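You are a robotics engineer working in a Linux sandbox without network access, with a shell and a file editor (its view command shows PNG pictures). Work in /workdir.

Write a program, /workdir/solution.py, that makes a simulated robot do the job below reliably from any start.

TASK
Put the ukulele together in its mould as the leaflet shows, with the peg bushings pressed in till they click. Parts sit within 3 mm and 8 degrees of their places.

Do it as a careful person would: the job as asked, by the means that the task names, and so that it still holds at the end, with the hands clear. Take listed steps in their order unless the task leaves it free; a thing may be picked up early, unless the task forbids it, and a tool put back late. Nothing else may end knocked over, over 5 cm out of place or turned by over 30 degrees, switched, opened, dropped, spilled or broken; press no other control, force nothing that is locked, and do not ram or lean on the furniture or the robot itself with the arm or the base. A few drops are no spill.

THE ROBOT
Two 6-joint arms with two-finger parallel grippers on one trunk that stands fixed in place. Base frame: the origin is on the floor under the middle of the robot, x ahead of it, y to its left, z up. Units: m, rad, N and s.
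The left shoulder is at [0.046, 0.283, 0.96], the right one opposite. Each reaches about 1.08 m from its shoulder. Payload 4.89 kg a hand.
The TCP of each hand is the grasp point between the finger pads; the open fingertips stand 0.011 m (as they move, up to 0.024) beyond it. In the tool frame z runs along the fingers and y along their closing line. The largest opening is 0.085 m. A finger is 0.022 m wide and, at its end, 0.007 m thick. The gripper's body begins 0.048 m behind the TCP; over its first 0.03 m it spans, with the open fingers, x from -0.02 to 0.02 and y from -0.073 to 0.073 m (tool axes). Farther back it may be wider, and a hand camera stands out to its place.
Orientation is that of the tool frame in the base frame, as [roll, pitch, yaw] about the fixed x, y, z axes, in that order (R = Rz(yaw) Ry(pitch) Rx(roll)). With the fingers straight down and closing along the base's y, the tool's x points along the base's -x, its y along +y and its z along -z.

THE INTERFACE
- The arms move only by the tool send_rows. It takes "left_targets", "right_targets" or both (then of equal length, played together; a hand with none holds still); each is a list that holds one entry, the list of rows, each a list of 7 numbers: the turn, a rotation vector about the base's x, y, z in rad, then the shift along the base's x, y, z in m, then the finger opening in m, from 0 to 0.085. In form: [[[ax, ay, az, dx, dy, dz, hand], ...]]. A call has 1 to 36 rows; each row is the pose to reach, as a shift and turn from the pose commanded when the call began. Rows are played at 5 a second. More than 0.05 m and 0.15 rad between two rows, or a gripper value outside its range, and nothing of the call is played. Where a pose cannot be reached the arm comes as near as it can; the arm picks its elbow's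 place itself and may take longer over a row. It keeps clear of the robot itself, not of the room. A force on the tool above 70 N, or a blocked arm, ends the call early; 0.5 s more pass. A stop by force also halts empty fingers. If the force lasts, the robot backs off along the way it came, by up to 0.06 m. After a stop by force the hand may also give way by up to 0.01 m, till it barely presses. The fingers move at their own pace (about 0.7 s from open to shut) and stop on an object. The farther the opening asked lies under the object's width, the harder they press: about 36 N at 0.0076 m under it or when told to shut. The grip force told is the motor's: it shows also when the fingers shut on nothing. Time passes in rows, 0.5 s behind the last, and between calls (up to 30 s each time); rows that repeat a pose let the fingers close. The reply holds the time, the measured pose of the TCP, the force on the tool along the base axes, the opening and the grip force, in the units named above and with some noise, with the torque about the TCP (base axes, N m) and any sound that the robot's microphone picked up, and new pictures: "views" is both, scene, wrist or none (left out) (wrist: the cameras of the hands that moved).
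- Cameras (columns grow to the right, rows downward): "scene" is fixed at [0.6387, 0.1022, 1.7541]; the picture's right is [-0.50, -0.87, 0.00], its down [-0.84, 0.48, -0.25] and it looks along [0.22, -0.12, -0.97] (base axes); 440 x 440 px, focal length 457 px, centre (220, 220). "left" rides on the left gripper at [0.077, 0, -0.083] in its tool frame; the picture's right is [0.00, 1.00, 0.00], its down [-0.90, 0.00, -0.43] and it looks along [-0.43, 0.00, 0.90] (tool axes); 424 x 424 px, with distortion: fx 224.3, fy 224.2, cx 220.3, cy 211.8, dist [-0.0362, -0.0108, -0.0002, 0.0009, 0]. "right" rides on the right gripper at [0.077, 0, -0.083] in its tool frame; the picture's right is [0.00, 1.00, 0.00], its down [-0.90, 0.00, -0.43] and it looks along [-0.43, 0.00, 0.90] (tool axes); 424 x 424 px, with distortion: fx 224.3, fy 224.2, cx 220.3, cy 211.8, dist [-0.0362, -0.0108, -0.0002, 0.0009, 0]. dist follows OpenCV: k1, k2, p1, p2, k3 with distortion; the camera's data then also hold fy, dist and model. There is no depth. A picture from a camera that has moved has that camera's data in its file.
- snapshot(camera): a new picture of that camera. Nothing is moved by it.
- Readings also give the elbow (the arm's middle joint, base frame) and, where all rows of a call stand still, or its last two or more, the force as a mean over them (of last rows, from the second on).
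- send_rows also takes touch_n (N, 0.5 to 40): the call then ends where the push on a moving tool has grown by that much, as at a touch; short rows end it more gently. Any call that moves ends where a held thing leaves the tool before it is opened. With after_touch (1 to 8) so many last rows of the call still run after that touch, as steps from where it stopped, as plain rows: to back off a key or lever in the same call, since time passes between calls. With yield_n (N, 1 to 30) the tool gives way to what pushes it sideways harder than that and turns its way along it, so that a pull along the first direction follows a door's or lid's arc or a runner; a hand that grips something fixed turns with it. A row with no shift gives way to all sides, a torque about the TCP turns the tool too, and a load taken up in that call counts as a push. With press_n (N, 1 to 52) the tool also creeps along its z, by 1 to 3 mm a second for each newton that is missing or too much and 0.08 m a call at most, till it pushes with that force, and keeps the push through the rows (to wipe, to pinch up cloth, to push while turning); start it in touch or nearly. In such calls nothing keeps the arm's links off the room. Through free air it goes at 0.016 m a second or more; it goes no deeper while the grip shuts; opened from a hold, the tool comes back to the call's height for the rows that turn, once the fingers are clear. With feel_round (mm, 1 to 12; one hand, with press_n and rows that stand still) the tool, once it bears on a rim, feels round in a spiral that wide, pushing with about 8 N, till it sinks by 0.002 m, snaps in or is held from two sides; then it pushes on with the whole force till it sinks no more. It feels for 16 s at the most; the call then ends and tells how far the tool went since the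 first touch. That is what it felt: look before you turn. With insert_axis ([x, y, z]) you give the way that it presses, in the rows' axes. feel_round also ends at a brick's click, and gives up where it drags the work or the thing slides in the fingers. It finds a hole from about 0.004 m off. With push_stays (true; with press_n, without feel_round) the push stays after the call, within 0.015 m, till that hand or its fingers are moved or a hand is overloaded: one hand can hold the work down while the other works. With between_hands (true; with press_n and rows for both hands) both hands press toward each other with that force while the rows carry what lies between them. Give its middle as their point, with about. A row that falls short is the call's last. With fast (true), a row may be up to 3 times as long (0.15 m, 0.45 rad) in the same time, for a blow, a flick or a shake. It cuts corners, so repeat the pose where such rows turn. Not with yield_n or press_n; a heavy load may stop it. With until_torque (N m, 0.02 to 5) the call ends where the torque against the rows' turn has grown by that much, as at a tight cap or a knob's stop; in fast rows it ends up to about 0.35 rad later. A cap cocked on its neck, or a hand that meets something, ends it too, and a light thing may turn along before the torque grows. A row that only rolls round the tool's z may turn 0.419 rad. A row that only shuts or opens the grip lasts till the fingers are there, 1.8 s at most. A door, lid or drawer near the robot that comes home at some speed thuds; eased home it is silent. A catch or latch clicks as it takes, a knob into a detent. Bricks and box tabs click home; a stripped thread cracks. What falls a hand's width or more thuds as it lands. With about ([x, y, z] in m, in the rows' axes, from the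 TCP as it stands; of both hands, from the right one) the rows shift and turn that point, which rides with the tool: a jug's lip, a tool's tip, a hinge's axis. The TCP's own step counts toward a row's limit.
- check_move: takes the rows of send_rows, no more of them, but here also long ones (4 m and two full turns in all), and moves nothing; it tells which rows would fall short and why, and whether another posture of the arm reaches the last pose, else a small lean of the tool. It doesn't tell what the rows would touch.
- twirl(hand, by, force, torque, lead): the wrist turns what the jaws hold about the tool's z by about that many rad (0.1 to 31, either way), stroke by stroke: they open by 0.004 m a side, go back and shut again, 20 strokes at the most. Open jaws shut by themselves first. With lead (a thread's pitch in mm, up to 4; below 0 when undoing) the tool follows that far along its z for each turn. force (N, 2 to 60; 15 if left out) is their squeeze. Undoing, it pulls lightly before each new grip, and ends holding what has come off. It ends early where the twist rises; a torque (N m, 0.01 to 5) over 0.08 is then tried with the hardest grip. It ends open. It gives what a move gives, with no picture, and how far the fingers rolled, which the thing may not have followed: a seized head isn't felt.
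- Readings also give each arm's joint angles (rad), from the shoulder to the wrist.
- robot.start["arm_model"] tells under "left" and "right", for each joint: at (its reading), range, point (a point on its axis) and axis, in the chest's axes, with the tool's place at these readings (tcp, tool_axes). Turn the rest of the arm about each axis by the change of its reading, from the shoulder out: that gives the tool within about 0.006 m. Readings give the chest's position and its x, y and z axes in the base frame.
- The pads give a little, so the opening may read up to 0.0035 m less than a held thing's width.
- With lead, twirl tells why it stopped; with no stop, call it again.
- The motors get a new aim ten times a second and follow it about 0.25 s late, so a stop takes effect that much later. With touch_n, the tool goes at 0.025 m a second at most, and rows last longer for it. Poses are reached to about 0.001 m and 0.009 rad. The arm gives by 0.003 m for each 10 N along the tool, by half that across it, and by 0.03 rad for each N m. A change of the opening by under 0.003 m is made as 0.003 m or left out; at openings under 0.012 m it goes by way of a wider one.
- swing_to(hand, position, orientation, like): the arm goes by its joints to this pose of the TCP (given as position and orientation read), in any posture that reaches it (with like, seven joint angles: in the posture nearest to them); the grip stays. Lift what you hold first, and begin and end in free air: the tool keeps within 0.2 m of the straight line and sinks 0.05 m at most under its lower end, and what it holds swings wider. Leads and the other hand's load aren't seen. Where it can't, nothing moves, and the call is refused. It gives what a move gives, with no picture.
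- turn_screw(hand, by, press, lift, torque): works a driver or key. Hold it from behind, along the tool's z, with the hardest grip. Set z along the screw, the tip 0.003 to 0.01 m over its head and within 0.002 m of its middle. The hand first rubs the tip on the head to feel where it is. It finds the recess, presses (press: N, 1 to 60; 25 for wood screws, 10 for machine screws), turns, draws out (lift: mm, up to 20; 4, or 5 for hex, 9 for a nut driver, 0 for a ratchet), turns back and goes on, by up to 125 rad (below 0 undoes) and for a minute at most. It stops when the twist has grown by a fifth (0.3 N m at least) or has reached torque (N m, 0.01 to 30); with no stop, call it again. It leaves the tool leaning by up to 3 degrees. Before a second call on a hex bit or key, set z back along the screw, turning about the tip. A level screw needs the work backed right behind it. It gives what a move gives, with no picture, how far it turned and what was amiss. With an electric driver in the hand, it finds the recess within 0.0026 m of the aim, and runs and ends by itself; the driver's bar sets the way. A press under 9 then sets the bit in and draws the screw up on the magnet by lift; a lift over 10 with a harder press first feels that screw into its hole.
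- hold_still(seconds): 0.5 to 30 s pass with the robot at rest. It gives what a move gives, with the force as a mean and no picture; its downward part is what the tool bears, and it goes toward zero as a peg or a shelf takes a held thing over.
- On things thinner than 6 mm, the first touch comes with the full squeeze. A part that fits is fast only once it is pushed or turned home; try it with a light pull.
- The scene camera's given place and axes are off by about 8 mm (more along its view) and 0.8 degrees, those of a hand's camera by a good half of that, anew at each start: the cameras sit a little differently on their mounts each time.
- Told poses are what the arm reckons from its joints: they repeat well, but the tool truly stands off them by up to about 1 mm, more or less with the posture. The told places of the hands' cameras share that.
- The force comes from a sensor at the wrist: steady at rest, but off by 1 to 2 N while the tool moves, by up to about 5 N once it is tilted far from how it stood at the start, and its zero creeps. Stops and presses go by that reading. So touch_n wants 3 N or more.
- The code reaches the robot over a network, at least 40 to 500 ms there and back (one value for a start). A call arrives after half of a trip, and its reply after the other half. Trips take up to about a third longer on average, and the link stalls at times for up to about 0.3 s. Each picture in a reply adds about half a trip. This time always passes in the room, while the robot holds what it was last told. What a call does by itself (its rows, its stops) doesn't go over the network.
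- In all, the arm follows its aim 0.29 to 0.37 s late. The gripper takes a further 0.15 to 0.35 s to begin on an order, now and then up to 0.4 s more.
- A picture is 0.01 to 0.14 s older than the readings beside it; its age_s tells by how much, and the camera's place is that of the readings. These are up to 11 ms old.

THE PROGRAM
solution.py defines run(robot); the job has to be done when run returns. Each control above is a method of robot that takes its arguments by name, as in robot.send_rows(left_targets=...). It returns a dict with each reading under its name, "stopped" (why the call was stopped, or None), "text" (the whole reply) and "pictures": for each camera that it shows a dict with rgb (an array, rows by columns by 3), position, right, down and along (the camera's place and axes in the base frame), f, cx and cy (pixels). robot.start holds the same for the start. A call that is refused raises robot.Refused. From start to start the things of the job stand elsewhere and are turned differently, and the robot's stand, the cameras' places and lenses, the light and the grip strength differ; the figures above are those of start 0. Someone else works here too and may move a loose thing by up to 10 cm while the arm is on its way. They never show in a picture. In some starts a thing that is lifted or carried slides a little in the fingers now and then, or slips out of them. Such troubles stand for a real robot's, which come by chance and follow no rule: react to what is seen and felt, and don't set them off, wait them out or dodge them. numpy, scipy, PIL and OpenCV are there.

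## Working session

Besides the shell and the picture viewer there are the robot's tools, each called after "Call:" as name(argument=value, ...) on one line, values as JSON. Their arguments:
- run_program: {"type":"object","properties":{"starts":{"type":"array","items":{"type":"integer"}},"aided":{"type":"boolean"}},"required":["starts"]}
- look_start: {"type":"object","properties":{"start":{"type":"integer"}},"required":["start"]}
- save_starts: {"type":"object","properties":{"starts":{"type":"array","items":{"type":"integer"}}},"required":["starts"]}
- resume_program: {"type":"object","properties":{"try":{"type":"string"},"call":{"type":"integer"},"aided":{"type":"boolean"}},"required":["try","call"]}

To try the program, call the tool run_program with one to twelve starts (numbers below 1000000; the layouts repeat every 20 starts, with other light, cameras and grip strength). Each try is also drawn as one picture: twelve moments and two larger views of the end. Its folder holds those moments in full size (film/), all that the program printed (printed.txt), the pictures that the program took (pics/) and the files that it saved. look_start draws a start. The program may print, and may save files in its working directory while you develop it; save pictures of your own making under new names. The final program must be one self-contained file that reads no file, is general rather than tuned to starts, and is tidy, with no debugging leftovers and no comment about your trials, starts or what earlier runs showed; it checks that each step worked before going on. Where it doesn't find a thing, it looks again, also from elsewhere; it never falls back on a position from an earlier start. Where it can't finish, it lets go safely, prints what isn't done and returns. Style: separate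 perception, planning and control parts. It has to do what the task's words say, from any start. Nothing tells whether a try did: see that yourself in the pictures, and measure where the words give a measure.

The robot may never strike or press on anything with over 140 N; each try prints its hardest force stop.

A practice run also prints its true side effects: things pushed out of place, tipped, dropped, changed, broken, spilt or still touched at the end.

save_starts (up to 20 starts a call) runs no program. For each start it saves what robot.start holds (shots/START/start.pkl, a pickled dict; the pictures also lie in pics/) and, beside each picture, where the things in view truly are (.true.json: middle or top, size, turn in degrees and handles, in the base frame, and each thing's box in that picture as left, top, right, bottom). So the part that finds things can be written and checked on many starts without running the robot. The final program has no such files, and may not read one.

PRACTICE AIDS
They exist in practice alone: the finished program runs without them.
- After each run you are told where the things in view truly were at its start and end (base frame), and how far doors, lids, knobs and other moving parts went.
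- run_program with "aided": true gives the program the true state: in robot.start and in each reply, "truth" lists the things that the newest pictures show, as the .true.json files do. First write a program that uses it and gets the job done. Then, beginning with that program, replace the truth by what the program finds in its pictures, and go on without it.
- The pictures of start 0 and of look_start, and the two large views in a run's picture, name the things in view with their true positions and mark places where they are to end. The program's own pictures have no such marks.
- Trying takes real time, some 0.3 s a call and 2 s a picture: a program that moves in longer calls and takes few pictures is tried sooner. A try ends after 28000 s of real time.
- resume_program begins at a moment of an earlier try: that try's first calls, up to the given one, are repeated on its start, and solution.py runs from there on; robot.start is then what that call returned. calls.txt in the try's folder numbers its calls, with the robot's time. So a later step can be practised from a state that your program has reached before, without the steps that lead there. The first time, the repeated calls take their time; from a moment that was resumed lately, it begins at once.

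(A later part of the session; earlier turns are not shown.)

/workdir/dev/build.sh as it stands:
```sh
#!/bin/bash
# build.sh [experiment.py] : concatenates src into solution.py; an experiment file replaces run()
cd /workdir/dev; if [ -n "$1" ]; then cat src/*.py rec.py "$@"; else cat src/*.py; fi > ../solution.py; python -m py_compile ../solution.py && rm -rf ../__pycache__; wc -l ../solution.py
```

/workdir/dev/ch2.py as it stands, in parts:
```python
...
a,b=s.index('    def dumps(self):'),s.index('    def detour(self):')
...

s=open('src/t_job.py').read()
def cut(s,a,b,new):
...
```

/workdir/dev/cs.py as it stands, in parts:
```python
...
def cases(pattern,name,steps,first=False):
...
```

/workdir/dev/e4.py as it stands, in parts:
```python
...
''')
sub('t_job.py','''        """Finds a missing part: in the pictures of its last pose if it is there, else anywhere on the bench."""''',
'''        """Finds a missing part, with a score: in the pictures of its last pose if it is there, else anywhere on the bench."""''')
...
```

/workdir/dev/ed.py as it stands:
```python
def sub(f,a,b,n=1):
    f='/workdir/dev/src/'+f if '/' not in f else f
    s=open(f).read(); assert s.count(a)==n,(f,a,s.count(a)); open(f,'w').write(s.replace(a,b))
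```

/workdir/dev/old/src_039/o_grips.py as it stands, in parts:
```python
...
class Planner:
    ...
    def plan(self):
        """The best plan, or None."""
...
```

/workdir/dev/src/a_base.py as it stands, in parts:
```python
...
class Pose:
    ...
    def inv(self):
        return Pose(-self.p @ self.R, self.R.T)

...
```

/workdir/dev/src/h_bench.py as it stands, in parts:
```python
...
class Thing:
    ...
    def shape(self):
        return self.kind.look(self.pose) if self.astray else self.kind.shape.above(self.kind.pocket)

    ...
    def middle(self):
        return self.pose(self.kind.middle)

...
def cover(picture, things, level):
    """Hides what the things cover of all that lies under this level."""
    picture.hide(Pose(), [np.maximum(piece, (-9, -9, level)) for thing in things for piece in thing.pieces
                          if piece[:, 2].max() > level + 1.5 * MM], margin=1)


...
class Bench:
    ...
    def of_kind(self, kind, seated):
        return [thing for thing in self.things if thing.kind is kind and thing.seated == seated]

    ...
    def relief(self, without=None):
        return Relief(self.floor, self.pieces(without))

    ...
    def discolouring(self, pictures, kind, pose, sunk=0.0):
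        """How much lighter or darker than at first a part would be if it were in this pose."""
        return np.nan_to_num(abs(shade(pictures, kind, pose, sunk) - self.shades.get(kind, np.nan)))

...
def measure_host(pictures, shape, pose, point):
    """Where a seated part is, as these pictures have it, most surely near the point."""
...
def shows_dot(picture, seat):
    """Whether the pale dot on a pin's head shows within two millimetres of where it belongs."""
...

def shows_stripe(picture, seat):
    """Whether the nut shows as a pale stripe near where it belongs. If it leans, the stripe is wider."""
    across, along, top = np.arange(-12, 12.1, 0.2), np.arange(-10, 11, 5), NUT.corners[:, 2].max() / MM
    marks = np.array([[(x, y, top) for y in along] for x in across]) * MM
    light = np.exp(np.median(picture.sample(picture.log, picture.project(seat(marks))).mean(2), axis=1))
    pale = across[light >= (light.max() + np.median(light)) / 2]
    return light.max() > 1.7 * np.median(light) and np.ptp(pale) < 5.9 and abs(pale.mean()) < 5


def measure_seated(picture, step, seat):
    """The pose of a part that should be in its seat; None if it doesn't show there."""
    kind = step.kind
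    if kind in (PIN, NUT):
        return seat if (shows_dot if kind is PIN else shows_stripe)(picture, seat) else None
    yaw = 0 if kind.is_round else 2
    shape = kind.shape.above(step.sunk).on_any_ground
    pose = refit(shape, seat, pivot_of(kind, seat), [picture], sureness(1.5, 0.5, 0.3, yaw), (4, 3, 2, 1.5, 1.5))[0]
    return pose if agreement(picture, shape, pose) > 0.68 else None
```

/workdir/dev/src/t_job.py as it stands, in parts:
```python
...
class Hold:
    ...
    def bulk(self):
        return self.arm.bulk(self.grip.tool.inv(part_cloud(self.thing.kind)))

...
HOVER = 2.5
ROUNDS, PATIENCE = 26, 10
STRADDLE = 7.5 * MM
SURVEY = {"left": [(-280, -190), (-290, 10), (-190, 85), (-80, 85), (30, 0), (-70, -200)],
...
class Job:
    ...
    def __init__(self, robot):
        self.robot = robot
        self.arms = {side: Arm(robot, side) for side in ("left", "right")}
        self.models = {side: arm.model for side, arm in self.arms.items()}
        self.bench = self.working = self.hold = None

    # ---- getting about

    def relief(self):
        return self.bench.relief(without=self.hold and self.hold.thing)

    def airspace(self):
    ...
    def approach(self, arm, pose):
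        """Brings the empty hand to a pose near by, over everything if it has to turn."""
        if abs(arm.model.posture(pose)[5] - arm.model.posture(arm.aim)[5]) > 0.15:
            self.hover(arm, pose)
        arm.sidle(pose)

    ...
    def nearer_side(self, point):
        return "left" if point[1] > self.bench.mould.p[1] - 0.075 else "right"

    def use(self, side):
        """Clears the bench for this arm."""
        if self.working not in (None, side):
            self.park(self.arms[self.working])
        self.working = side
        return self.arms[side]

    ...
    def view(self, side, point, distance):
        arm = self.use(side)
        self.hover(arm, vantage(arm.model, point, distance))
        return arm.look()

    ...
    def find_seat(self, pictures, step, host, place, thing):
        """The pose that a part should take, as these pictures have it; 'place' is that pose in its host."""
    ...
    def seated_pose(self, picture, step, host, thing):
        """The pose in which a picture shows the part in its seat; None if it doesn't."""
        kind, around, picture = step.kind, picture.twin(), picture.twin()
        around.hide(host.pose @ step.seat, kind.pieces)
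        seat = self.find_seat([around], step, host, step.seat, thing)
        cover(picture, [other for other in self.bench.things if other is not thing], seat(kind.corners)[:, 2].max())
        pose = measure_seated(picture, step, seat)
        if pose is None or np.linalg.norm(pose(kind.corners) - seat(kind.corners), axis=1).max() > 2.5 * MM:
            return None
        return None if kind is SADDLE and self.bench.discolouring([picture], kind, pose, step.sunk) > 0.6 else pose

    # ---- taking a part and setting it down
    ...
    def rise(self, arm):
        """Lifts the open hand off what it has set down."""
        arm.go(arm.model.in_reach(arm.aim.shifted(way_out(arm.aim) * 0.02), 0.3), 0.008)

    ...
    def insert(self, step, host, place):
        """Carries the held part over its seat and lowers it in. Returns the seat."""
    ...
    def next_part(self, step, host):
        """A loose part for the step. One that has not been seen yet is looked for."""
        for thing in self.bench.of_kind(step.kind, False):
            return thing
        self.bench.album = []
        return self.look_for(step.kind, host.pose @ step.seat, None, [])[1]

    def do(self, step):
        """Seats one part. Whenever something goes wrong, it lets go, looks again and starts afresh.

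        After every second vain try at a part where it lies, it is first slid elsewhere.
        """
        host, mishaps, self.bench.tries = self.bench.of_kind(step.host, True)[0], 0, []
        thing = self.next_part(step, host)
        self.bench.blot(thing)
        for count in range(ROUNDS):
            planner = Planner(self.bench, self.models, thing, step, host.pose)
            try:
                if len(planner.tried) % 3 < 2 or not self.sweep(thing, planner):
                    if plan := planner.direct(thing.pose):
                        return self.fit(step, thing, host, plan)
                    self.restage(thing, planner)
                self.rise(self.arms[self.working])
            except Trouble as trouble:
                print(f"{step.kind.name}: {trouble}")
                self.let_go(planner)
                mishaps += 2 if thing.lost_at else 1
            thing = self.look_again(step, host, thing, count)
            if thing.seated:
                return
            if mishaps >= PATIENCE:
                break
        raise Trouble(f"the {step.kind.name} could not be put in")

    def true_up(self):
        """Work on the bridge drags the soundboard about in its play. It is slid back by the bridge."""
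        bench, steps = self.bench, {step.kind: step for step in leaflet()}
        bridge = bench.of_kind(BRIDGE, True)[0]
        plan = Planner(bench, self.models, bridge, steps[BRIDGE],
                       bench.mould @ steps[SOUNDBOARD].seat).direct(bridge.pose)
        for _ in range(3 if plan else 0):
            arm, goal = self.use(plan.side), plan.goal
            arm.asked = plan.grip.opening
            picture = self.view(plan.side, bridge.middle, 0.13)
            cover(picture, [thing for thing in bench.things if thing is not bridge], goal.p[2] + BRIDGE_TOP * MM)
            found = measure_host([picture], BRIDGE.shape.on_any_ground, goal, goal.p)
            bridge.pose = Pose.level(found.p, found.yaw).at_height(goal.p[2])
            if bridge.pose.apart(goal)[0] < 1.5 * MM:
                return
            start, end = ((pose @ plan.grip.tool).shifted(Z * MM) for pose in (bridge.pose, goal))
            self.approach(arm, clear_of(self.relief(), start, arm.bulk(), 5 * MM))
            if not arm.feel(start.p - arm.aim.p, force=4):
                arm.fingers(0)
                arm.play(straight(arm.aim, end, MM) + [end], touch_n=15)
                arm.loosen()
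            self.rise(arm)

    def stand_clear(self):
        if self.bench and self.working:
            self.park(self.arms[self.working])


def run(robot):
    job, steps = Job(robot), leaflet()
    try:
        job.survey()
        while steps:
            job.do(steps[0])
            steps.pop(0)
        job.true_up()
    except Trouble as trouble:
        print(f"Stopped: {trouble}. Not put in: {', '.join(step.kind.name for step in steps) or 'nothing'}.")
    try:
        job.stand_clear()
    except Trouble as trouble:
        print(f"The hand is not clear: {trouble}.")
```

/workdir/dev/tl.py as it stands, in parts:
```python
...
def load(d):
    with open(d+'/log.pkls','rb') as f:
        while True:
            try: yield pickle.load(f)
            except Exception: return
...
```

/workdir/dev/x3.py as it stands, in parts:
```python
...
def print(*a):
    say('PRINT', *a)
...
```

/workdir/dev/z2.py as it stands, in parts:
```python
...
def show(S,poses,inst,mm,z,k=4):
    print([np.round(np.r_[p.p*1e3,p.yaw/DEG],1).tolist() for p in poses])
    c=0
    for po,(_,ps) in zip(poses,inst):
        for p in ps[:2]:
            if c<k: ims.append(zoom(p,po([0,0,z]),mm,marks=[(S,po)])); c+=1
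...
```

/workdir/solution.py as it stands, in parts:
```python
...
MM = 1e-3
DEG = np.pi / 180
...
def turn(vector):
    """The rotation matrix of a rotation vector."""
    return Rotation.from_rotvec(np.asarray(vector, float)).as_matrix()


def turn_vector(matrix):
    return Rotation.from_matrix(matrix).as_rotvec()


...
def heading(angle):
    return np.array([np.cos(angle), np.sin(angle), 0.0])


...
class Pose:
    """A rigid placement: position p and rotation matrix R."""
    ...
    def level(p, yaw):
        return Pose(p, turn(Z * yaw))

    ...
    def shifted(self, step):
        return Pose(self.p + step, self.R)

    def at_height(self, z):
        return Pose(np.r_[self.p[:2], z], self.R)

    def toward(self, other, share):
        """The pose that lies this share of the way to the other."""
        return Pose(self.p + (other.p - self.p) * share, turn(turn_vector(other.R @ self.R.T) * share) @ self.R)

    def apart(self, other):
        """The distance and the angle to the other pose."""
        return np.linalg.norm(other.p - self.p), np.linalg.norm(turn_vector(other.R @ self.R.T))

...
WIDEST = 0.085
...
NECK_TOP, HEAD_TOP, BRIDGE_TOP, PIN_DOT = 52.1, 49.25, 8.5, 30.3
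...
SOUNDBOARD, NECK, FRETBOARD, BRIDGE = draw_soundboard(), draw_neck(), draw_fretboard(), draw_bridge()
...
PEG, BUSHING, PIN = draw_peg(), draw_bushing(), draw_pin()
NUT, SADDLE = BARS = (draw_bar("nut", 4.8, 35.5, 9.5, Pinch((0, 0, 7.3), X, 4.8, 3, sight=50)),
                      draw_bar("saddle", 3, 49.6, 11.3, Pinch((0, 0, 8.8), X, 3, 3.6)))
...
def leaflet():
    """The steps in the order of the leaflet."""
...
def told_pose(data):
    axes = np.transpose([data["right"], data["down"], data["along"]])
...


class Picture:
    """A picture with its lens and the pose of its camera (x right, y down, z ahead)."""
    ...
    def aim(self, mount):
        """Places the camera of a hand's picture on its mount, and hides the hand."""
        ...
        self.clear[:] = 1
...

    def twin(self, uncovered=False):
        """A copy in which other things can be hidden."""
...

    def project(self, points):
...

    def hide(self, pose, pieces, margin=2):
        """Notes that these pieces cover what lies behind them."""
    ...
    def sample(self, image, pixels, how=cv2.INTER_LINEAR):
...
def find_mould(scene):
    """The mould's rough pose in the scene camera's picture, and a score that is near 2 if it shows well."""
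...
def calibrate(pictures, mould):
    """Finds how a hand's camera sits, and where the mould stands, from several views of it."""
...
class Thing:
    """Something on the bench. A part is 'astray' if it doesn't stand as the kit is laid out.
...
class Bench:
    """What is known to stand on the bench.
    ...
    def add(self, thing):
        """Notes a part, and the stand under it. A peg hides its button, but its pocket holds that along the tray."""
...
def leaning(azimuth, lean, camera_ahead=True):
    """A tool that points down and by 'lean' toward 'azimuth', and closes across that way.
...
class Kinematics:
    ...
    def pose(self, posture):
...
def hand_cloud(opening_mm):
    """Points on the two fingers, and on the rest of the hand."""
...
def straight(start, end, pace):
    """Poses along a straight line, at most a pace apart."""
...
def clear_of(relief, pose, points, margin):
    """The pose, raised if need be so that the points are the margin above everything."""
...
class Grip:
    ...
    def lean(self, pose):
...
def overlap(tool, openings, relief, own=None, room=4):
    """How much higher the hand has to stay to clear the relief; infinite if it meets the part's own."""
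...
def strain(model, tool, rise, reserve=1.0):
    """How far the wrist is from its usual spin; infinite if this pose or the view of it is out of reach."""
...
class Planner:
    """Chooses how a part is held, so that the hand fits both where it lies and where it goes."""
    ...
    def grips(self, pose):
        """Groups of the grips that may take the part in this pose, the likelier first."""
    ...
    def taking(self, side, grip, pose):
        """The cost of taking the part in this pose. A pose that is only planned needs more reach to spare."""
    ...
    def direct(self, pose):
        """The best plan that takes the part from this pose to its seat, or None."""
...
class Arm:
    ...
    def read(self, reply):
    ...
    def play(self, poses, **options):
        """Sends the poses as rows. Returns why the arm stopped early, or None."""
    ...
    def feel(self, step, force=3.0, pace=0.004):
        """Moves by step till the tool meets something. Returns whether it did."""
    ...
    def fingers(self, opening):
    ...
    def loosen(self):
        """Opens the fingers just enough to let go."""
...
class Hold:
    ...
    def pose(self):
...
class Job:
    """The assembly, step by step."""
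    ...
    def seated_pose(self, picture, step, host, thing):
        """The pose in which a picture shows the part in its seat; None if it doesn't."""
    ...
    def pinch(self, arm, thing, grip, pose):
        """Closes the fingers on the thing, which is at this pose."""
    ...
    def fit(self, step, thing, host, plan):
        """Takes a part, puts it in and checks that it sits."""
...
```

```bash
cd /workdir; python - <<'E'
import glob,json,os,numpy as np
fs=sorted(glob.glob('runs/049_start1006/pics/*.png'),key=lambda f:int(os.path.basename(f).split('_')[0]))
for f in fs:
    k=int(os.path.basename(f).split('_')[0])
    if k<24 or 215<k<300:
        j=json.load(open(f[:-4]+'.json')); p=np.array(j['position']);a=np.array(j['along']); q=p+a*(0.79-p[2])/a[2]
        print(os.path.basename(f),p.round(3),q[:2].round(3))
E
ls shots/6
```

```text
000_scene.png [0.68  0.35  1.722] [0.788 0.05 ]
000_left.png [0.443 0.207 1.172] [0.625 0.207]
000_right.png [ 0.551 -0.223  1.147] [ 0.721 -0.223]
003_left.png [0.768 0.28  0.988] [0.722 0.31 ]
005_left.png [0.968 0.289 0.988] [0.92  0.317]
007_left.png [1.033 0.196 0.988] [0.997 0.221]
010_left.png [1.015 0.103 0.986] [0.998 0.117]
012_left.png [ 0.948 -0.021  0.988] [0.92  0.011]
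014_left.png [0.757 0.07  0.988] [0.72  0.111]
019_right.png [ 0.772 -0.194  0.995] [ 0.715 -0.19 ]
021_right.png [ 0.971 -0.179  0.995] [ 0.915 -0.172]
023_right.png [ 0.951 -0.059  0.994] [ 0.894 -0.059]
219_left.png [0.978 0.204 0.952] [0.974 0.214]
221_left.png [ 0.816 -0.087  0.907] [ 0.814 -0.08 ]
229_left.png [0.947 0.203 0.944] [0.944 0.213]
236_left.png [0.948 0.204 0.952] [0.944 0.213]
239_left.png [0.883 0.307 0.983] [0.883 0.264]
241_left.png [0.884 0.19  0.928] [0.883 0.159]
246_left.png [0.958 0.13  0.984] [0.958 0.087]
255_left.png [0.959 0.133 1.024] [0.908 0.175]
258_left.png [0.973 0.172 1.028] [0.92  0.211]
260_left.png [0.92  0.127 1.028] [0.87 0.17]
262_left.png [0.984 0.103 1.028] [0.935 0.146]
264_left.png [ 0.816 -0.166  0.91 ] [ 0.817 -0.168]
271_left.png [0.978 0.254 0.96 ] [0.98  0.251]
280_left.png [0.978 0.254 0.958] [0.979 0.251]
pics
start.pkl
```

```bash
cd /workdir/dev; cat > w1.py <<'E'
import sys,glob,json,os,pickle,time
src=open('/workdir/solution.py').read(); exec(src)
start=pickle.load(open('/workdir/shots/6/start.pkl','rb'))
class R: pass
robot=R(); robot.start=start
job=Job(robot); D='/workdir/runs/049_start1006/pics/'
def shot(name):
    j=json.load(open(D+name+'.json')); j['rgb']=cv2.imread(D+name+'.png')[:,:,::-1]; 
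    for k in ('position','right','down','along'): j[k]=np.array(j[k])
    return j
def pic(name,w=WIDEST):
    arm=job.arms[name.split('_')[1]]; s=shot(name); p=Picture(s,None,told_pose(s).shifted(arm.offset)@arm.told_mount.inv,w); p.aim(arm.mount); return p
sc=shot('000_scene'); mould,score=find_mould(Picture(sc,told_pose(sc)))
views=[pic('%03d_left'%k) for k in (3,5,7,10,12,14)]
arm=job.arms['left']; arm.mount,mould,fit=calibrate(views,mould); print(mould.p,mould.yaw/DEG,fit.match)
bench=job.bench=Bench(mould)
for m in job.models.values(): m.floor=bench.floor
S=leaflet()
for s in S[:7]: bench.things.append(Thing(s.kind,mould@s.seat,seated=True))
ns=S[7]; neck=Thing(NECK,mould@ns.seat,seated=True); host=bench.things[0]
poses=[]
for k in (255,258,260,262):
    p=job.seated_pose(pic('%03d_left'%k),ns,host,neck); poses.append(p)
    print(k,p and ((p.p-neck.pose.p)/MM).round(2), p and (turn_vector(p.R@neck.pose.R.T)/DEG).round(2))
nominal=neck.pose
good=[p for p in poses[1:] if p]
fb=Thing(FRETBOARD,Pose.level((0.701,-0.131,bench.floor+0.012),-np.pi/2)); bench.add(fb); bench.things.append(neck)
base=list(bench.things)
def test(np_,label):
    neck.pose=np_; bench.things=base+[Thing(BUSHING,np_@s.seat,seated=True) for s in S[8:12]]
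    t=time.time(); pl=Planner(bench,job.models,fb,S[12],np_); plan=pl.direct(fb.pose)
    out=[]
    for gs in pl.grips(fb.pose)[:2]:
      for g in gs:
        if g.pinch.steady and g.lean(Pose())<61*DEG and pl.taking('left',g,fb.pose)<np.inf:
            tool=pl.seats[0]@g.tool
            if strain(job.models['left'],tool,S[12].entry*MM+.02)<np.inf: out.append(overlap(tool,(g.width,g.slack),pl.relief,pl.own_seated)/MM)
    print(label,plan and (plan.side,plan.grip.point,plan.grip.lean(Pose())/DEG),len(out),np.sort(out)[:6].round(2),S[12].early,round(time.time()-t,1))
test(nominal,'nominal')
if len(good)>1: test(good[0].toward(good[1],.5),'measured')
for dz in (-1.5,-.7,.7,1.5): test(nominal.shifted(Z*dz*MM),f'dz{dz}')
for a in (-.6,.6): test(nominal@Pose(R=turn(Y*a*DEG)),f'pitch{a}'); test(nominal@Pose(R=turn(X*a*DEG)),f'roll{a}')
E
timeout 200 python w1.py
```

```text
[ 0.95958136 -0.00483577  0.73976691] -89.97030156369517 0.9910141206675225
255 [-0.28 -0.62  1.57] [-0.36 -0.05  0.43]
258 None None
260 None None
262 [ 0.21 -0.66  1.82] [-0.4  -0.04  0.5 ]
nominal ('left', array([0.   , 0.   , 0.003]), np.float64(42.00006363337053)) 16 [-0.41 -0.41 -0.41 -0.41 -0.4  -0.31] 0.0 1.0
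dz-1.5 ('left', array([0.   , 0.   , 0.003]), np.float64(42.00006363337053)) 18 [-0.41 -0.41 -0.41 -0.41 -0.4  -0.31] 0.0 0.7
dz-0.7 ('left', array([0.   , 0.   , 0.003]), np.float64(42.00006363337053)) 17 [-0.41 -0.41 -0.41 -0.41 -0.4  -0.31] 0.0 0.7
dz0.7 ('left', array([0.   , 0.   , 0.003]), np.float64(42.00006363337053)) 15 [-0.41 -0.41 -0.41 -0.41 -0.4  -0.31] 0.0 0.7
dz1.5 ('left', array([0.   , 0.   , 0.003]), np.float64(42.00006363337053)) 14 [-0.41 -0.41 -0.41 -0.41 -0.4  -0.31] 0.0 0.7
pitch-0.6 None 18 [0.26 0.38 0.38 0.59 0.59 0.6 ] 0.0 0.8
roll-0.6 None 8 [0.04 0.05 0.05 1.   1.01 1.01] 0.0 0.8
pitch0.6 None 14 [0.74 0.74 0.75 0.94 0.95 1.25] 0.0 0.9
roll0.6 None 24 [0.04 0.04 0.04 0.05 0.05 0.05] 0.0 0.9
```

```bash
cd /workdir/dev; cat > w2.py <<'E'
exec(open('/workdir/dev/cs.py').read())
out=[]
for name,args,res in cases('04[5-8]_*','measure_seated',(14,)):
    picture,step,seat=args[:3]
    tr=[t for t in picture.truth if 'string nut' in t['name']]
    y=seat.inv(np.array(tr[0]['middle']))[:2]/MM if tr else None
    out.append((name,picture.rgb.astype(np.uint8),picture.camera.p,picture.camera.R,picture.focal,picture.centre,picture.distortion,picture.clear,seat.p,seat.R,y,res is not None))
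    print(name,None if y is None else y.round(1),res is not None)
pickle.dump(out,open('/tmp/nuts.pkl','wb'))
E
timeout 150 python w2.py | tr '\n' ';'
```

```text
Traceback (most recent call last):
  File "/workdir/dev/w2.py", line 6, in <module>
    y=seat.inv(np.array(tr[0]['middle']))[:2]/MM if tr else None
                        ~~~~~^^^^^^^^^^
KeyError: 'middle'
```

```bash
cd /workdir/dev; sed -i "s/np.array(tr\[0\]\['middle'\])/np.array(tr[0].get('middle') or tr[0].get('top') or [v for v in tr[0].values() if isinstance(v,list) and len(v)==3][0])/" w2.py; timeout 150 python w2.py | tr '\n' ';'; echo; sed -n '/^def measure_host/,/^def shows_dot/p' src/h_bench.py; sed -n '/def sample/,/def find_edges/p;/def shows/,+6p' src/f_picture.py
```

```text
211:14 [ 0.2 -0.1] True;212:14 [-0.1 -0.6] True;214:14 [ 0.  -2.5] False;214:14 [-0.1 -0.5] False;214:14 [-0.  -0.5] True;214:14 [-0.1 -0.7] True;216:14 [-1.8  0.7] True;217:14 [-1.   0.3] True;219:14 [ 1.  -0.2] False;219:14 [1.  0.8] True;219:14 [1.  0.9] False;219:14 [1.  0.9] False;219:14 [0.7 1.1] True;219:14 [1.  0.8] False;219:14 [0.9 0.7] False;219:14 [ 1.  -7.8] False;219:14 [ 0.9 -6.5] False;219:14 [ 1.  -6.5] False;219:14 [ 1.  -6.7] False;219:14 [2.  0.1] False;219:14 [2.  1.6] True;219:14 [1.9 1.5] True;219:14 [2.  1.6] False;220:14 [-0.3 -0.9] False;220:14 [-0.3 -0.7] True;220:14 [-0.3 -0.5] True;220:14 [-0.3 -0.3] True;221:14 [-0.4  0.3] True;222:14 [1.4 0.3] False;222:14 [1.4 0.8] False;222:14 [1.4 0.9] True;222:14 [1.4 0.9] True;224:14 [ 1.8 -2.7] True;225:14 [3.1 0.3] False;225:14 [3.2 0.7] False;225:14 [3.1 0.6] True;225:14 [3.1 1.1] True;226:14 [ 1.5 -0.3] False;226:14 [1.5 0.7] False;226:14 [1.5 0.7] True;226:14 [1.5 0.7] True;227:14 [ 1.7 -0.2] False;227:14 [ 1.5 -0.2] True;227:14 [1.7 0.1] True;227:14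 [ 1.7 -0.1] False;228:14 [ 1.4 -0.2] True;229:14 [ 0.9 -0.6] True;230:14 [ 2.4 -0.3] False;230:14 [2.3 0.8] True;230:14 [2.4 0.8] True;230:14 [2.3 0.4] True;231:14 [ 0.5 -1. ] True;232:14 [ 0.7 -0.8] False;232:14 [ 0.4 -0.4] True;232:14 [ 0.7 -0.5] True;232:14 [ 0.7 -0.7] True;234:14 [ 2.3 -0.2] False;234:14 [ 1.9 -0.4] False;234:14 [ 2.3 -0.3] False;234:14 [ 2.3 -0.5] True;234:14 [-119.1  223.7] False;234:14 [-118.8  223.8] False;234:14 [-118.1  223.8] False;235:14 [-0.1 -0.1] True;236:14 [ 1.4 -0.8] True;237:14 [ 1.3 -0.6] False;237:14 [1.2 0. ] False;237:14 [ 1.3 -0.1] True;237:14 [ 1.2 -0.2] True;238:14 [-1.1 -0.1] True;239:14 [ 2.6 -0. ] False;239:14 [2.5 1.4] False;239:14 [2.5 1.4] False;239:14 [2.5 1.3] False;239:14 [ 2.6 -2. ] False;239:14 [ 2.5 -0.6] False;239:14 [ 2.5 -0.5] True;239:14 [ 2.5 -0.6] False;239:14 [-0.6  0.2] False;239:14 [-0.5  0.4] False;239:14 [-0.5  0.2] False;239:14 [ 47.3 -58.3] False;239:14 [ 47.5 -58.1] False;239:14 [ 47.4 -58.3] True;239:14 [ 1.5 -1.7] False;239:14 [ 1.5 -0.3] True;239:14 [ 1.6 -0.2] False;239:14 [ 1.5 -0.3] True;240:14 [-0.3 -0.1] False;240:14 [-0.4  0.7] False;240:14 [-0.3  0.6] True;240:14 [-0.3  0.6] True;
def measure_host(pictures, shape, pose, point):
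    """Where a seated part is, as these pictures have it, most surely near the point."""
    prior, pivot = sureness(1.2, 0.6, 0.15, 0.3), Pose(point, pose.R)
    found, fit = refit(shape, pose, pivot, pictures, prior, (4, 3, 2, 1.5, 1.5))
    for angle in np.arange(6) * np.pi / 3:
        if fit.match < 0.8:
            other = refit(shape, pose, pivot, pictures, prior, (3, 2, 1.5, 1.5),
                          np.r_[heading(angle) * 2 * MM, 0, 0, 0])
            if other[1].match > fit.match + 0.1:
                found, fit = other
    return found if fit.match > 0.4 and fit.seen > 10 else pose


def shows_dot(picture, seat):
    def sample(self, image, pixels, how=cv2.INTER_LINEAR):
        grid = np.asarray(pixels, np.float32).reshape(len(pixels), -1, 2)
        values = cv2.remap(image, grid, None, how)
        return values.reshape(pixels.shape[:-1] + image.shape[2:])

    def shows(self, pixels):
    def shows(self, pixels):
        size = np.array(self.clear.shape[::-1])
        size = np.array(self.clear.shape[::-1])
        inside = np.all((pixels > 4) & (pixels < size - 5), -1)
        inside = np.all((pixels > 4) & (pixels < size - 5), -1)
        return inside & (self.sample(self.clear, pixels, cv2.INTER_NEAREST) > 0)
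        return inside & (self.sample(self.clear, pixels, cv2.INTER_NEAREST) > 0)


    def view_of(self, point):
    def view_of(self, point):
        """How well a point shows: 0 if not at all, more from near and from above."""
        """How well a point shows: 0 if not at all, more from near and from above."""
        sight = self.camera.p - point
        return float(self.shows(self.project(point[None]))[0] * unit(sight)[2] ** 2 / np.linalg.norm(sight))

    def normals(self, edges, placed):
        """The pixels of the edges of a part (placed in the camera's frame) and their normals."""
        at = self.pixels(placed(edges.point))
        along = self.pixels(placed(edges.point + edges.tangent * 0.2 * MM)) - at
        out = self.pixels(placed(edges.point + edges.outward * 0.2 * MM)) - at
        normal = unit(along[:, ::-1] * (1, -1))
        return at, normal * np.where(np.sum(normal * out, 1) < 0, -1, 1)[:, None]

    def find_edges(self, at, normal, tint, span):
```

```bash
cd /workdir/dev; cat > w3.py <<'E'
import pickle,json
exec(open('/workdir/solution.py').read())
def stripe(picture, seat):
    top=NUT.corners[:, 2].max() / MM
    across, along = np.arange(-12, 12.1, 0.2), np.arange(-10, 11, 5)
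    marks = np.array([[(x, y, top) for y in along] for x in across]) * MM
    light = np.exp(np.median(picture.sample(picture.log, picture.project(seat(marks))).mean(2), axis=1))
    pale = across[light >= (light.max() + np.median(light)) / 2]
    ok=light.max() > 1.7 * np.median(light) and np.ptp(pale) < 5.9 and abs(pale.mean()) < 5
    along=np.arange(-32,32.1,.2)
    marks=np.array([[(pale.mean()+x,y,top) for x in (-.8,0,.8)] for y in along])*MM
    px=picture.project(seat(marks))
    blue=np.exp(np.median(picture.sample(picture.log,px)[...,2],axis=1))
    dark=along[blue<0.72*np.median(blue[abs(along)<10])]
    lo,hi=dark[dark<0].max(initial=-32),dark[dark>0].min(initial=32)
    return ok,lo,hi,seat.inv(picture.camera.p)/MM
for name,rgb,p,R,f,c,d,clear,sp,sR,y,res in pickle.load(open('/tmp/nuts.pkl','rb')):
    pic=Picture(dict(rgb=rgb,f=f[0],fy=f[1],cx=c[0]+.5,cy=c[1]+.5,dist=d),Pose(p,R)); pic.clear=clear
    ok,lo,hi,cam=stripe(pic,Pose(sp,sR))
    if ok: print(name,'true %.1f'%y[1],'mid %.1f len %.1f'%((lo+hi)/2,hi-lo),'lo %.1f hi %.1f'%(lo+17.75,hi-17.75),'cam',cam.round(0))
start=pickle.load(open('/workdir/shots/2/start.pkl','rb'))
class Rb: pass
import glob,os
for st in (1001,1002,1003,1004,1005,1007,1008):
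    robot=Rb(); robot.start=pickle.load(open('/workdir/shots/%d/start.pkl'%(st%20),'rb')); job=Job(robot); D='/workdir/runs/049_start%d/pics/'%st
    def shot(name):
        j=json.load(open(D+name+'.json')); j['rgb']=cv2.imread(D+name+'.png')[:,:,::-1]
        for k in ('position','right','down','along'): j[k]=np.array(j[k])
        return j
    def pic(name,w=WIDEST):
        arm=job.arms['left']; s=shot(name); p=Picture(s,None,told_pose(s)@arm.told_mount.inv,w); p.aim(arm.mount); return p
    names=sorted((os.path.basename(f)[:-4] for f in glob.glob(D+'*_left.png')),key=lambda n:int(n.split('_')[0]))
    arm=job.arms['left']; arm.mount,mould,fit=calibrate([pic(n) for n in names[1:7]],Pose.level((.96,-.005,.74),-np.pi/2))
    S=leaflet(); seat=mould@S[7].seat@S[12].seat@S[14].seat
    print(st,names[-1],[np.round(v,1) for v in stripe(pic(names[-1],.012),seat)])
E
timeout 200 python w3.py
```

```text
211:14 true -0.1 mid -1.5 len 40.6 lo -4.1 hi 1.0 cam [  0. -71. 113.]
212:14 true -0.6 mid 4.7 len 54.6 lo -4.9 hi 14.2 cam [  3. -64. 105.]
214:14 true -2.5 mid 3.9 len 56.2 lo -6.5 hi 14.2 cam [ -1. -70. 110.]
214:14 true -0.5 mid -0.9 len 36.2 lo -1.3 hi -0.6 cam [-40.  11. 173.]
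214:14 true -0.5 mid -1.1 len 36.2 lo -1.5 hi -0.8 cam [  6. -42. 173.]
214:14 true -0.7 mid -0.6 len 36.4 lo -1.1 hi -0.2 cam [ 29.  22. 173.]
216:14 true 0.7 mid -1.8 len 39.6 lo -3.9 hi 0.2 cam [ -5. -67. 116.]
217:14 true 0.3 mid -4.9 len 32.2 lo -3.3 hi -6.6 cam [ -6. -69. 113.]
219:14 true 0.8 mid -0.9 len 35.8 lo -1.1 hi -0.8 cam [-39.  18. 165.]
219:14 true 0.9 mid -0.6 len 36.4 lo -1.1 hi -0.2 cam [ 29.  29. 166.]
219:14 true 1.1 mid -1.0 len 36.0 lo -1.3 hi -0.8 cam [-34.  16. 166.]
219:14 true 0.7 mid -0.7 len 36.2 lo -1.1 hi -0.4 cam [ 34.  27. 166.]
219:14 true -7.8 mid 0.6 len 62.8 lo -13.1 hi 14.2 cam [  3. -79. 100.]
219:14 true -6.5 mid -8.1 len 35.4 lo -8.1 hi -8.2 cam [-39.  17. 166.]
219:14 true -6.5 mid -8.4 len 35.6 lo -8.5 hi -8.4 cam [  6. -37. 166.]
219:14 true -6.7 mid -8.0 len 35.6 lo -8.1 hi -8.0 cam [ 30.  28. 165.]
219:14 true 1.6 mid 0.1 len 36.2 lo -0.3 hi 0.4 cam [ 29.  29. 165.]
220:14 true -0.9 mid -4.2 len 36.8 lo -4.9 hi -3.6 cam [  0. -77. 111.]
220:14 true -0.7 mid 0.3 len 35.8 lo 0.1 hi 0.4 cam [-34.  21. 179.]
220:14 true -0.5 mid 0.1 len 35.8 lo -0.1 hi 0.2 cam [ 11. -32. 178.]
220:14 true -0.3 mid 0.6 len 36.0 lo 0.3 hi 0.8 cam [ 36.  33. 179.]
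221:14 true 0.3 mid -2.4 len 39.6 lo -4.5 hi -0.4 cam [  1. -69. 109.]
222:14 true 0.9 mid 0.8 len 36.0 lo 0.5 hi 1.0 cam [ 29.  29. 169.]
224:14 true -2.7 mid 3.8 len 56.4 lo -6.7 hi 14.2 cam [ -1. -72. 112.]
225:14 true 0.3 mid -2.7 len 37.8 lo -3.9 hi -1.6 cam [  6. -66. 109.]
225:14 true 0.7 mid 0.5 len 35.4 lo 0.5 hi 0.4 cam [-40.  14. 173.]
225:14 true 0.6 mid 0.3 len 35.8 lo 0.1 hi 0.4 cam [  5. -40. 172.]
225:14 true 1.1 mid 0.6 len 36.0 lo 0.3 hi 0.8 cam [ 29.  25. 172.]
226:14 true -0.3 mid -4.7 len 34.2 lo -4.1 hi -5.4 cam [  7. -78. 117.]
226:14 true 0.7 mid 0.3 len 35.8 lo 0.1 hi 0.4 cam [-38.  21. 184.]
226:14 true 0.7 mid 0.2 len 36.0 lo -0.1 hi 0.4 cam [  6. -32. 184.]
226:14 true 0.7 mid 0.4 len 36.0 lo 0.1 hi 0.6 cam [ 31.  32. 184.]
227:14 true -0.2 mid 5.1 len 53.8 lo -4.1 hi 14.2 cam [ -0. -64. 111.]
227:14 true -0.2 mid -0.3 len 35.4 lo -0.3 hi -0.4 cam [-36.   8. 172.]
227:14 true 0.1 mid -0.6 len 35.6 lo -0.7 hi -0.6 cam [  8. -45. 172.]
227:14 true -0.1 mid -0.1 len 35.8 lo -0.3 hi 0.0 cam [ 32.  19. 172.]
228:14 true -0.2 mid 4.8 len 54.4 lo -4.7 hi 14.2 cam [  3. -71. 113.]
229:14 true -0.6 mid -2.1 len 39.0 lo -3.9 hi -0.4 cam [  1. -66. 116.]
230:14 true -0.3 mid -4.5 len 33.4 lo -3.5 hi -5.6 cam [ -2. -72. 111.]
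230:14 true 0.8 mid 0.2 len 35.6 lo 0.1 hi 0.2 cam [-34.  15. 177.]
230:14 true 0.8 mid 0.1 len 35.8 lo -0.1 hi 0.2 cam [ 10. -39. 177.]
230:14 true 0.4 mid 0.3 len 36.2 lo -0.1 hi 0.6 cam [ 34.  26. 177.]
231:14 true -1.0 mid -3.0 len 39.2 lo -4.9 hi -1.2 cam [  1. -65. 106.]
232:14 true -0.8 mid 4.9 len 54.2 lo -4.5 hi 14.2 cam [ -4. -75. 113.]
232:14 true -0.4 mid -0.2 len 36.0 lo -0.5 hi 0.0 cam [-33.  15. 180.]
232:14 true -0.5 mid -0.4 len 36.0 lo -0.7 hi -0.2 cam [ 11. -38. 180.]
232:14 true -0.7 mid -0.1 len 36.2 lo -0.5 hi 0.2 cam [ 35.  26. 179.]
234:14 true -0.2 mid 4.9 len 54.2 lo -4.5 hi 14.2 cam [  1. -67. 107.]
234:14 true -0.4 mid -0.2 len 35.6 lo -0.3 hi -0.2 cam [-37.   9. 172.]
234:14 true -0.3 mid -0.4 len 35.6 lo -0.5 hi -0.4 cam [  8. -44. 171.]
234:14 true -0.5 mid -0.1 len 36.2 lo -0.5 hi 0.2 cam [ 31.  21. 171.]
235:14 true -0.1 mid -2.6 len 38.8 lo -4.3 hi -1.0 cam [  2. -65. 104.]
236:14 true -0.8 mid 4.8 len 54.4 lo -4.7 hi 14.2 cam [ -0. -67. 108.]
237:14 true -0.6 mid 4.8 len 54.4 lo -4.7 hi 14.2 cam [ -2. -70. 103.]
237:14 true 0.0 mid -0.2 len 36.4 lo -0.7 hi 0.2 cam [-34.  15. 168.]
237:14 true -0.1 mid -0.2 len 36.0 lo -0.5 hi 0.0 cam [ 11. -38. 168.]
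237:14 true -0.2 mid 0.2 len 36.4 lo -0.3 hi 0.6 cam [ 35.  26. 168.]
238:14 true -0.1 mid 4.8 len 54.4 lo -4.7 hi 14.2 cam [ -1. -77. 113.]
239:14 true -0.0 mid -3.8 len 35.6 lo -3.9 hi -3.8 cam [ -0. -70. 110.]
239:14 true 1.4 mid 0.5 len 35.4 lo 0.5 hi 0.4 cam [-34.  13. 177.]
239:14 true 1.4 mid 0.3 len 35.8 lo 0.1 hi 0.4 cam [ 11. -40. 176.]
239:14 true 1.3 mid 0.8 len 35.6 lo 0.7 hi 0.8 cam [ 35.  25. 176.]
239:14 true -2.0 mid 4.3 len 55.4 lo -5.7 hi 14.2 cam [ -3. -73. 111.]
239:14 true -0.6 mid -1.1 len 35.4 lo -1.1 hi -1.2 cam [-33.  14. 175.]
239:14 true -0.5 mid -1.3 len 35.8 lo -1.5 hi -1.2 cam [ 12. -40. 176.]
239:14 true -0.6 mid -1.0 len 36.0 lo -1.3 hi -0.8 cam [ 36.  25. 176.]
239:14 true -1.7 mid -4.6 len 37.6 lo -5.7 hi -3.6 cam [ -3. -73. 111.]
239:14 true -0.3 mid -1.4 len 35.6 lo -1.5 hi -1.4 cam [-15. -35. 176.]
239:14 true -0.2 mid -1.1 len 35.0 lo -0.9 hi -1.4 cam [ 45.  -1. 175.]
239:14 true -0.3 mid -0.8 len 35.6 lo -0.9 hi -0.8 cam [-15.  35. 176.]
240:14 true -0.1 mid -1.4 len 39.2 lo -3.3 hi 0.4 cam [  2. -71. 111.]
240:14 true 0.7 mid 1.1 len 35.8 lo 0.9 hi 1.2 cam [-38.  17. 176.]
240:14 true 0.6 mid 0.9 len 35.8 lo 0.7 hi 1.0 cam [  7. -37. 176.]
240:14 true 0.6 mid 1.3 len 36.2 lo 0.9 hi 1.6 cam [ 31.  29. 175.]
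Traceback (most recent call last):
    return bound(*args, **kwds)
numpy._core._exceptions._UFuncOutputCastingError: Cannot cast ufunc 'multiply' output from dtype('float64') to dtype('bool') with casting rule 'same_kind'

During handling of the above exception, another exception occurred:

Traceback (most recent call last):
  File "/workdir/dev/w3.py", line 35, in <module>
    print(st,names[-1],[np.round(v,1) for v in stripe(pic(names[-1],.012),seat)])
                        ~~~~~~~~^^^^^
numpy._core._exceptions._UFuncOutputCastingError: Cannot cast ufunc 'multiply' output from dtype('float64') to dtype('bool') with casting rule 'same_kind'
```

```bash
cd /workdir/dev; cp ../solution.py old/solution_049.py; python - <<'E'
import sys; sys.path.insert(0,'.')
from ed import sub
s=open('src/h_bench.py').read()
a=s.index('def shows_stripe'); b=s.index('def measure_seated')
s=s[:a]+'''def nut_light(picture, seat, across, along):
    """The colours (as logs) on a grid of places (mm) at the height of the seated nut's top."""
    marks = np.array([[(x * MM, y * MM, NUT.corners[:, 2].max()) for y in along] for x in across])
    return picture.sample(picture.log, picture.project(seat(marks)))


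def find_stripe(picture, seat):
    """How far (mm) across its seat the nut shows as a pale stripe; None if it doesn't, or is wide from leaning."""
    across = np.arange(-12, 12.1, 0.2)
    light = np.exp(np.median(nut_light(picture, seat, across, np.arange(-10, 11, 5)).mean(2), axis=1))
    pale = across[light >= (light.max() + np.median(light)) / 2]
    if light.max() > 1.7 * np.median(light) and np.ptp(pale) < 5.9 and abs(pale.mean()) < 5:
        return pale.mean()
    return None


def measure_nut(picture, seat):
    """The pose of the seated nut in a picture from straight above; None unless both its ends show."""
    across, along = find_stripe(picture, seat), np.arange(-32, 32.1, 0.2)
    if across is None:
        return None
    blue = np.exp(np.median(nut_light(picture, seat, across + np.array([-0.8, 0, 0.8]), along)[..., 2], axis=0))
    dark = along[blue < 0.72 * np.median(blue[np.abs(along) < 10])]
    low, high = dark[dark < 0].max(initial=along[0]), dark[dark > 0].min(initial=along[-1])
    if abs(high - low - np.ptp(NUT.corners[:, 1]) / MM) > 1.5:
        return None
    return seat @ Pose(np.array([across, (low + high) / 2, 0]) * MM)


'''+s[b:]
open('src/h_bench.py','w').write(s)
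sub('h_bench.py','''        return seat if (shows_dot if kind is PIN else shows_stripe)(picture, seat) else None
''','''        shows = shows_dot(picture, seat) if kind is PIN else find_stripe(picture, seat) is not None
        return seat if shows else None
''')
sub('t_job.py','''        """The pose in which a picture shows the part in its seat; None if it doesn't."""''','''        """The pose in which a picture shows the part in its seat, where it lies level; None if it doesn't show."""''')
sub('t_job.py','''        return None if kind is SADDLE and self.bench.discolouring([picture], kind, pose, step.sunk) > 0.6 else pose
''','''        if kind is SADDLE and self.bench.discolouring([picture], kind, pose, step.sunk) > 0.6:
            return None
        return Pose.level(pose(kind.middle), pose.yaw) @ Pose(-kind.middle)
''')
sub('t_job.py','ROUNDS, PATIENCE = 26, 10\n','ROUNDS, PATIENCE, SECONDS_PER_PART = 26, 10, 1000\n')
sub('t_job.py','''        self.bench = self.working = self.hold = None

''','''        self.bench = self.working = self.hold = None

    @property
    def time(self):
        return max(arm.reply["t"] for arm in self.arms.values())

''')
sub('t_job.py','''        thing = self.next_part(step, host)
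''','''        thing, latest = self.next_part(step, host), self.time + SECONDS_PER_PART
''')
sub('t_job.py','            if mishaps >= PATIENCE:\n','            if mishaps >= PATIENCE or self.time > latest:\n')
s=open('src/t_job.py').read()
a=s.index('    def true_up'); b=s.index('    def stand_clear')
s=s[:a]+'''    # ---- last touches

    def slide(self, plan, start, end):
        """Pinches a seated part at one pose and slides it to the other."""
        arm, start, end = self.use(plan.side), start @ plan.grip.tool, end @ plan.grip.tool
        arm.asked = plan.grip.opening
        self.approach(arm, clear_of(self.relief(), start, arm.bulk(), 5 * MM))
        if not arm.feel(start.p - arm.aim.p, force=4):
            arm.fingers(0)
            arm.play(straight(arm.aim, end, MM) + [end], touch_n=15)
            arm.loosen()
        self.rise(arm)

    def true_up(self):
        """Work on the bridge drags the soundboard about in its play. It is slid back by the bridge."""
        bench, steps = self.bench, {step.kind: step for step in leaflet()}
        bridge = bench.of_kind(BRIDGE, True)[0]
        plan = Planner(bench, self.models, bridge, steps[BRIDGE],
                       bench.mould @ steps[SOUNDBOARD].seat).direct(bridge.pose)
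        for _ in range(3 if plan else 0):
            self.use(plan.side).asked, goal = plan.grip.opening, plan.goal
            picture = self.view(plan.side, bridge.middle, 0.13)
            cover(picture, [thing for thing in bench.things if thing is not bridge], goal.p[2] + BRIDGE_TOP * MM)
            found = measure_host([picture], BRIDGE.shape.on_any_ground, goal, goal.p)
            bridge.pose = Pose.level(found.p, found.yaw).at_height(goal.p[2])
            if bridge.pose.apart(goal)[0] < 1.5 * MM:
                return
            self.slide(plan, bridge.pose.shifted(Z * MM), goal.shifted(Z * MM))

    def centre_nut(self):
        """Nothing stops the nut lengthwise in its slot. If it sticks out to a side, it is slid to the middle."""
        step = next(step for step in leaflet() if step.kind is NUT)
        nut, host = (self.bench.of_kind(kind, True)[0] for kind in (NUT, step.host))
        side = self.nearer_side(nut.middle)
        for count in range(3):
            self.use(side).asked = WIDEST
            picture = self.view(side, nut.middle + 0.015 * heading(count * 120 * DEG), 0.165)
            around = picture.twin()
            around.hide(nut.pose, NUT.pieces)
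            seat = self.find_seat([around], step, host, step.seat, nut)
            if found := measure_nut(picture, seat):
                nut.pose, miss = found, seat.inv(found.p)[1]
                start = found.at_height(seat.p[2] + 1.5 * MM)
                if abs(miss) < 2 * MM:
                    return
                if plan := Planner(self.bench, self.models, nut, step, host.pose).direct(start):
                    self.slide(plan, start, start.shifted(-seat.R[:, 1] * miss))

'''+s[b:]
s=s.replace("        job.true_up()\n","        job.true_up()\n        job.centre_nut()\n")
open('src/t_job.py','w').write(s)
E
./build.sh; awk 'length>120' ../solution.py; grep -n shows_stripe ../solution.py
cat > w4.py <<'E'
import pickle,json,time
exec(open('/workdir/solution.py').read())
# recorded pictures
n=0;bad=0
for name,rgb,p,R,f,c,d,clear,sp,sR,y,res in pickle.load(open('/tmp/nuts.pkl','rb')):
    pic=Picture(dict(rgb=rgb,f=f[0],fy=f[1],cx=c[0]+.5,cy=c[1]+.5,dist=d),Pose(p,R)); pic.clear=clear
    seat=Pose(sp,sR); m=measure_nut(pic,seat)
    if m and seat.inv(p)[2]>.15: n+=1; bad+=(abs(seat.inv(m.p)[1])>2*MM)!=(abs(y[1])>2.5)
print('above views',n,'wrong',bad)
start=pickle.load(open('/workdir/shots/2/start.pkl','rb'))
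class Fake:
    Refused=type('R',(Exception,),{})
    def __init__(s): s.start=start; s.r=dict(start); s.off=-5; s.log=[]; s.shut=False
    def pose(s,side): return Pose(s.r[side+'_position'],Rotation.from_euler('xyz',s.r[side+'_orientation']).as_matrix())
    def send_rows(s,**k):
        side='left' if 'left_targets' in k else 'right'; rows=k[side+'_targets'][0]; row=np.array(rows[-1]); P=s.pose(side)
        s.r=dict(s.r,stopped=None,text='',t=s.r['t']+1); s.r[side+'_position']=P.p+row[3:6]
        s.r[side+'_orientation']=Rotation.from_matrix(turn(row[:3])@P.R).as_euler('xyz'); s.r[side+'_gripper_width']=max(row[6],.0045)
        if row[6]==0: s.off+=row[3]/MM
        Q=s.pose(side); tip=Q(hand_cloud(round(max(row[6],.0045)/MM))[0]); low=tip[tip[:,2]<tip[:,2].min()+1e-3]
        print('  ',side,len(rows),'tip',low.mean(0).round(4),tip[:,2].min().round(4),'w',round(row[6],4),[x for x in k if 'targets' not in x]); return s.r
    def snapshot(s,camera):
        arm=job.arms[camera]; cam=s.pose(camera)@arm.told_mount; d=dict(start['pictures'][camera]); d.update(position=cam.p,right=cam.R[:,0],down=cam.R[:,1],along=cam.R[:,2])
        P=Picture(d,cam); im=np.full((424,424,3),60,np.uint8); px=P.project((SEAT@Pose(Y*s.off*MM))(NUT.corners))
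        cv2.fillConvexPoly(im,cv2.convexHull(np.int32(px*16)),(220,220,200),shift=4); d['rgb']=im; print('   snap, cam',(SEAT.inv(cam.p)/MM).round(),'nut px',px.mean(0).round()); return {'pictures':{camera:d}}
for tilt,off in ((0,-5),(0,6),(0,0.5)):
    robot=Fake(); robot.off=off; job=Job(robot); mould=Pose.level((.96,-.005,.74),-np.pi/2); job.bench=bench=Bench(mould)
    for m in job.models.values(): m.floor=bench.floor
    for s in leaflet(): bench.things.append(Thing(s.kind,bench.of_kind(s.host,True)[0].pose@s.seat,seated=True))
    SEAT=bench.of_kind(NUT,True)[0].pose; print('seat',SEAT.p,job.time); job.working='right'
    t=time.time()
    if off==.5: job.true_up()
    job.centre_nut(); print('off',off,'->',robot.off,job.time,time.time()-t)
    if off==.5: job.stand_clear()
E
timeout 200 python w4.py; timeout 100 python w1.py | head -6
```

```text
3125 ../solution.py
above views 48 wrong 0
seat [0.96    0.18753 0.8068 ] 0.0
   right 20 tip [ 0.5081 -0.5257  1.0321] 1.0318 w 0.085 []
   left 21 tip [0.921  0.2272 0.8687] 0.8683 w 0.085 []
   snap, cam [  2.  16. 170.] nut px [235. 174.]
   left 24 tip [0.9544 0.1888 0.8276] 0.8273 w 0.0138 []
   left 4 tip [0.9544 0.1888 0.8216] 0.8213 w 0.0138 []
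   left 3 tip [0.9544 0.1888 0.8128] 0.8125 w 0.0138 ['touch_n']
   left 2 tip [0.9544 0.1872 0.8129] 0.8126 w 0.0 []
   left 7 tip [0.9594 0.1872 0.8129] 0.8126 w 0.0 ['touch_n']
   left 2 tip [0.9594 0.1869 0.8128] 0.8125 w 0.012 []
   left 4 tip [0.9594 0.1869 0.8328] 0.8325 w 0.012 []
   left 24 tip [0.8932 0.2398 0.8687] 0.8683 w 0.085 []
   snap, cam [-11. -12. 170.] nut px [223. 125.]
off -5 -> 1.1546319456101628e-13 10.0 0.9369754791259766
seat [0.96    0.18753 0.8068 ] 0.0
   right 20 tip [ 0.5081 -0.5257  1.0321] 1.0318 w 0.085 []
   left 21 tip [0.921  0.2272 0.8687] 0.8683 w 0.085 []
   snap, cam [  2.  16. 170.] nut px [226. 161.]
   left 24 tip [0.9656 0.1889 0.8277] 0.8273 w 0.0138 []
   left 4 tip [0.9656 0.1889 0.8217] 0.8213 w 0.0138 []
   left 3 tip [0.9656 0.1889 0.8129] 0.8125 w 0.0138 ['touch_n']
   left 2 tip [0.9656 0.1873 0.813 ] 0.8126 w 0.0 []
   left 7 tip [0.9596 0.1873 0.813 ] 0.8126 w 0.0 ['touch_n']
   left 2 tip [0.9597 0.187  0.8129] 0.8125 w 0.012 []
   left 4 tip [0.9597 0.187  0.8329] 0.8325 w 0.012 []
   left 24 tip [0.9041 0.2397 0.8687] 0.8683 w 0.085 []
   snap, cam [-12.  -1. 170.] nut px [232. 138.]
off 6 -> 1.056932319443149e-13 10.0 0.45060205459594727
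seat [0.96    0.18753 0.8068 ] 0.0
   right 27 tip [ 0.8953 -0.1568  0.8209] 0.8206 w 0.033 []
   snap, cam [351.   0. 134.] nut px [-239.  212.]
   right 20 tip [ 0.5098 -0.5271  1.0199] 1.0195 w 0.033 []
   left 21 tip [0.921  0.2272 0.8687] 0.8683 w 0.085 []
   snap, cam [  2.  16. 170.] nut px [230. 168.]
off 0.5 -> 0.5 3.0 1.1806614398956299
   left 18 tip [0.4945 0.5737 1.0321] 1.0318 w 0.085 []
[ 0.95958136 -0.00483577  0.73976691] -89.97030156369517 0.9910141206675225
255 [-0.31 -0.45  0.71] [0.   0.   0.43]
258 None None
260 None None
262 [ 0.19 -0.48  0.85] [0.  0.  0.5]
nominal ('left', array([0.   , 0.   , 0.003]), np.float64(42.00006363337053)) 16 [-0.41 -0.41 -0.41 -0.41 -0.4  -0.31] 0.0 1.0
```

```bash
cd /workdir/dev; sed -i '/^test(nominal,/,$d' w1.py; cat >> w1.py <<'E'
for p in poses:
    if p: test(p,'levelled')
test(poses[0].toward(poses[3],.5),'mean')
E
timeout 100 python w1.py | tail -3; md5sum ../solution.py; pgrep -af python | head
```

```text
levelled ('left', array([0.   , 0.   , 0.003]), np.float64(42.00006363337053)) 18 [-0.41 -0.41 -0.41 -0.41 -0.4  -0.31] 0.0 1.1
levelled ('left', array([0.   , 0.   , 0.003]), np.float64(42.00006363337053)) 18 [-0.41 -0.41 -0.41 -0.41 -0.4  -0.31] 0.0 0.7
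mean ('left', array([0.   , 0.   , 0.003]), np.float64(42.00006363337053)) 18 [-0.41 -0.41 -0.41 -0.41 -0.4  -0.31] 0.0 0.6
0a837c3b189a8dea7175feccb8e347b7  ../solution.py
```

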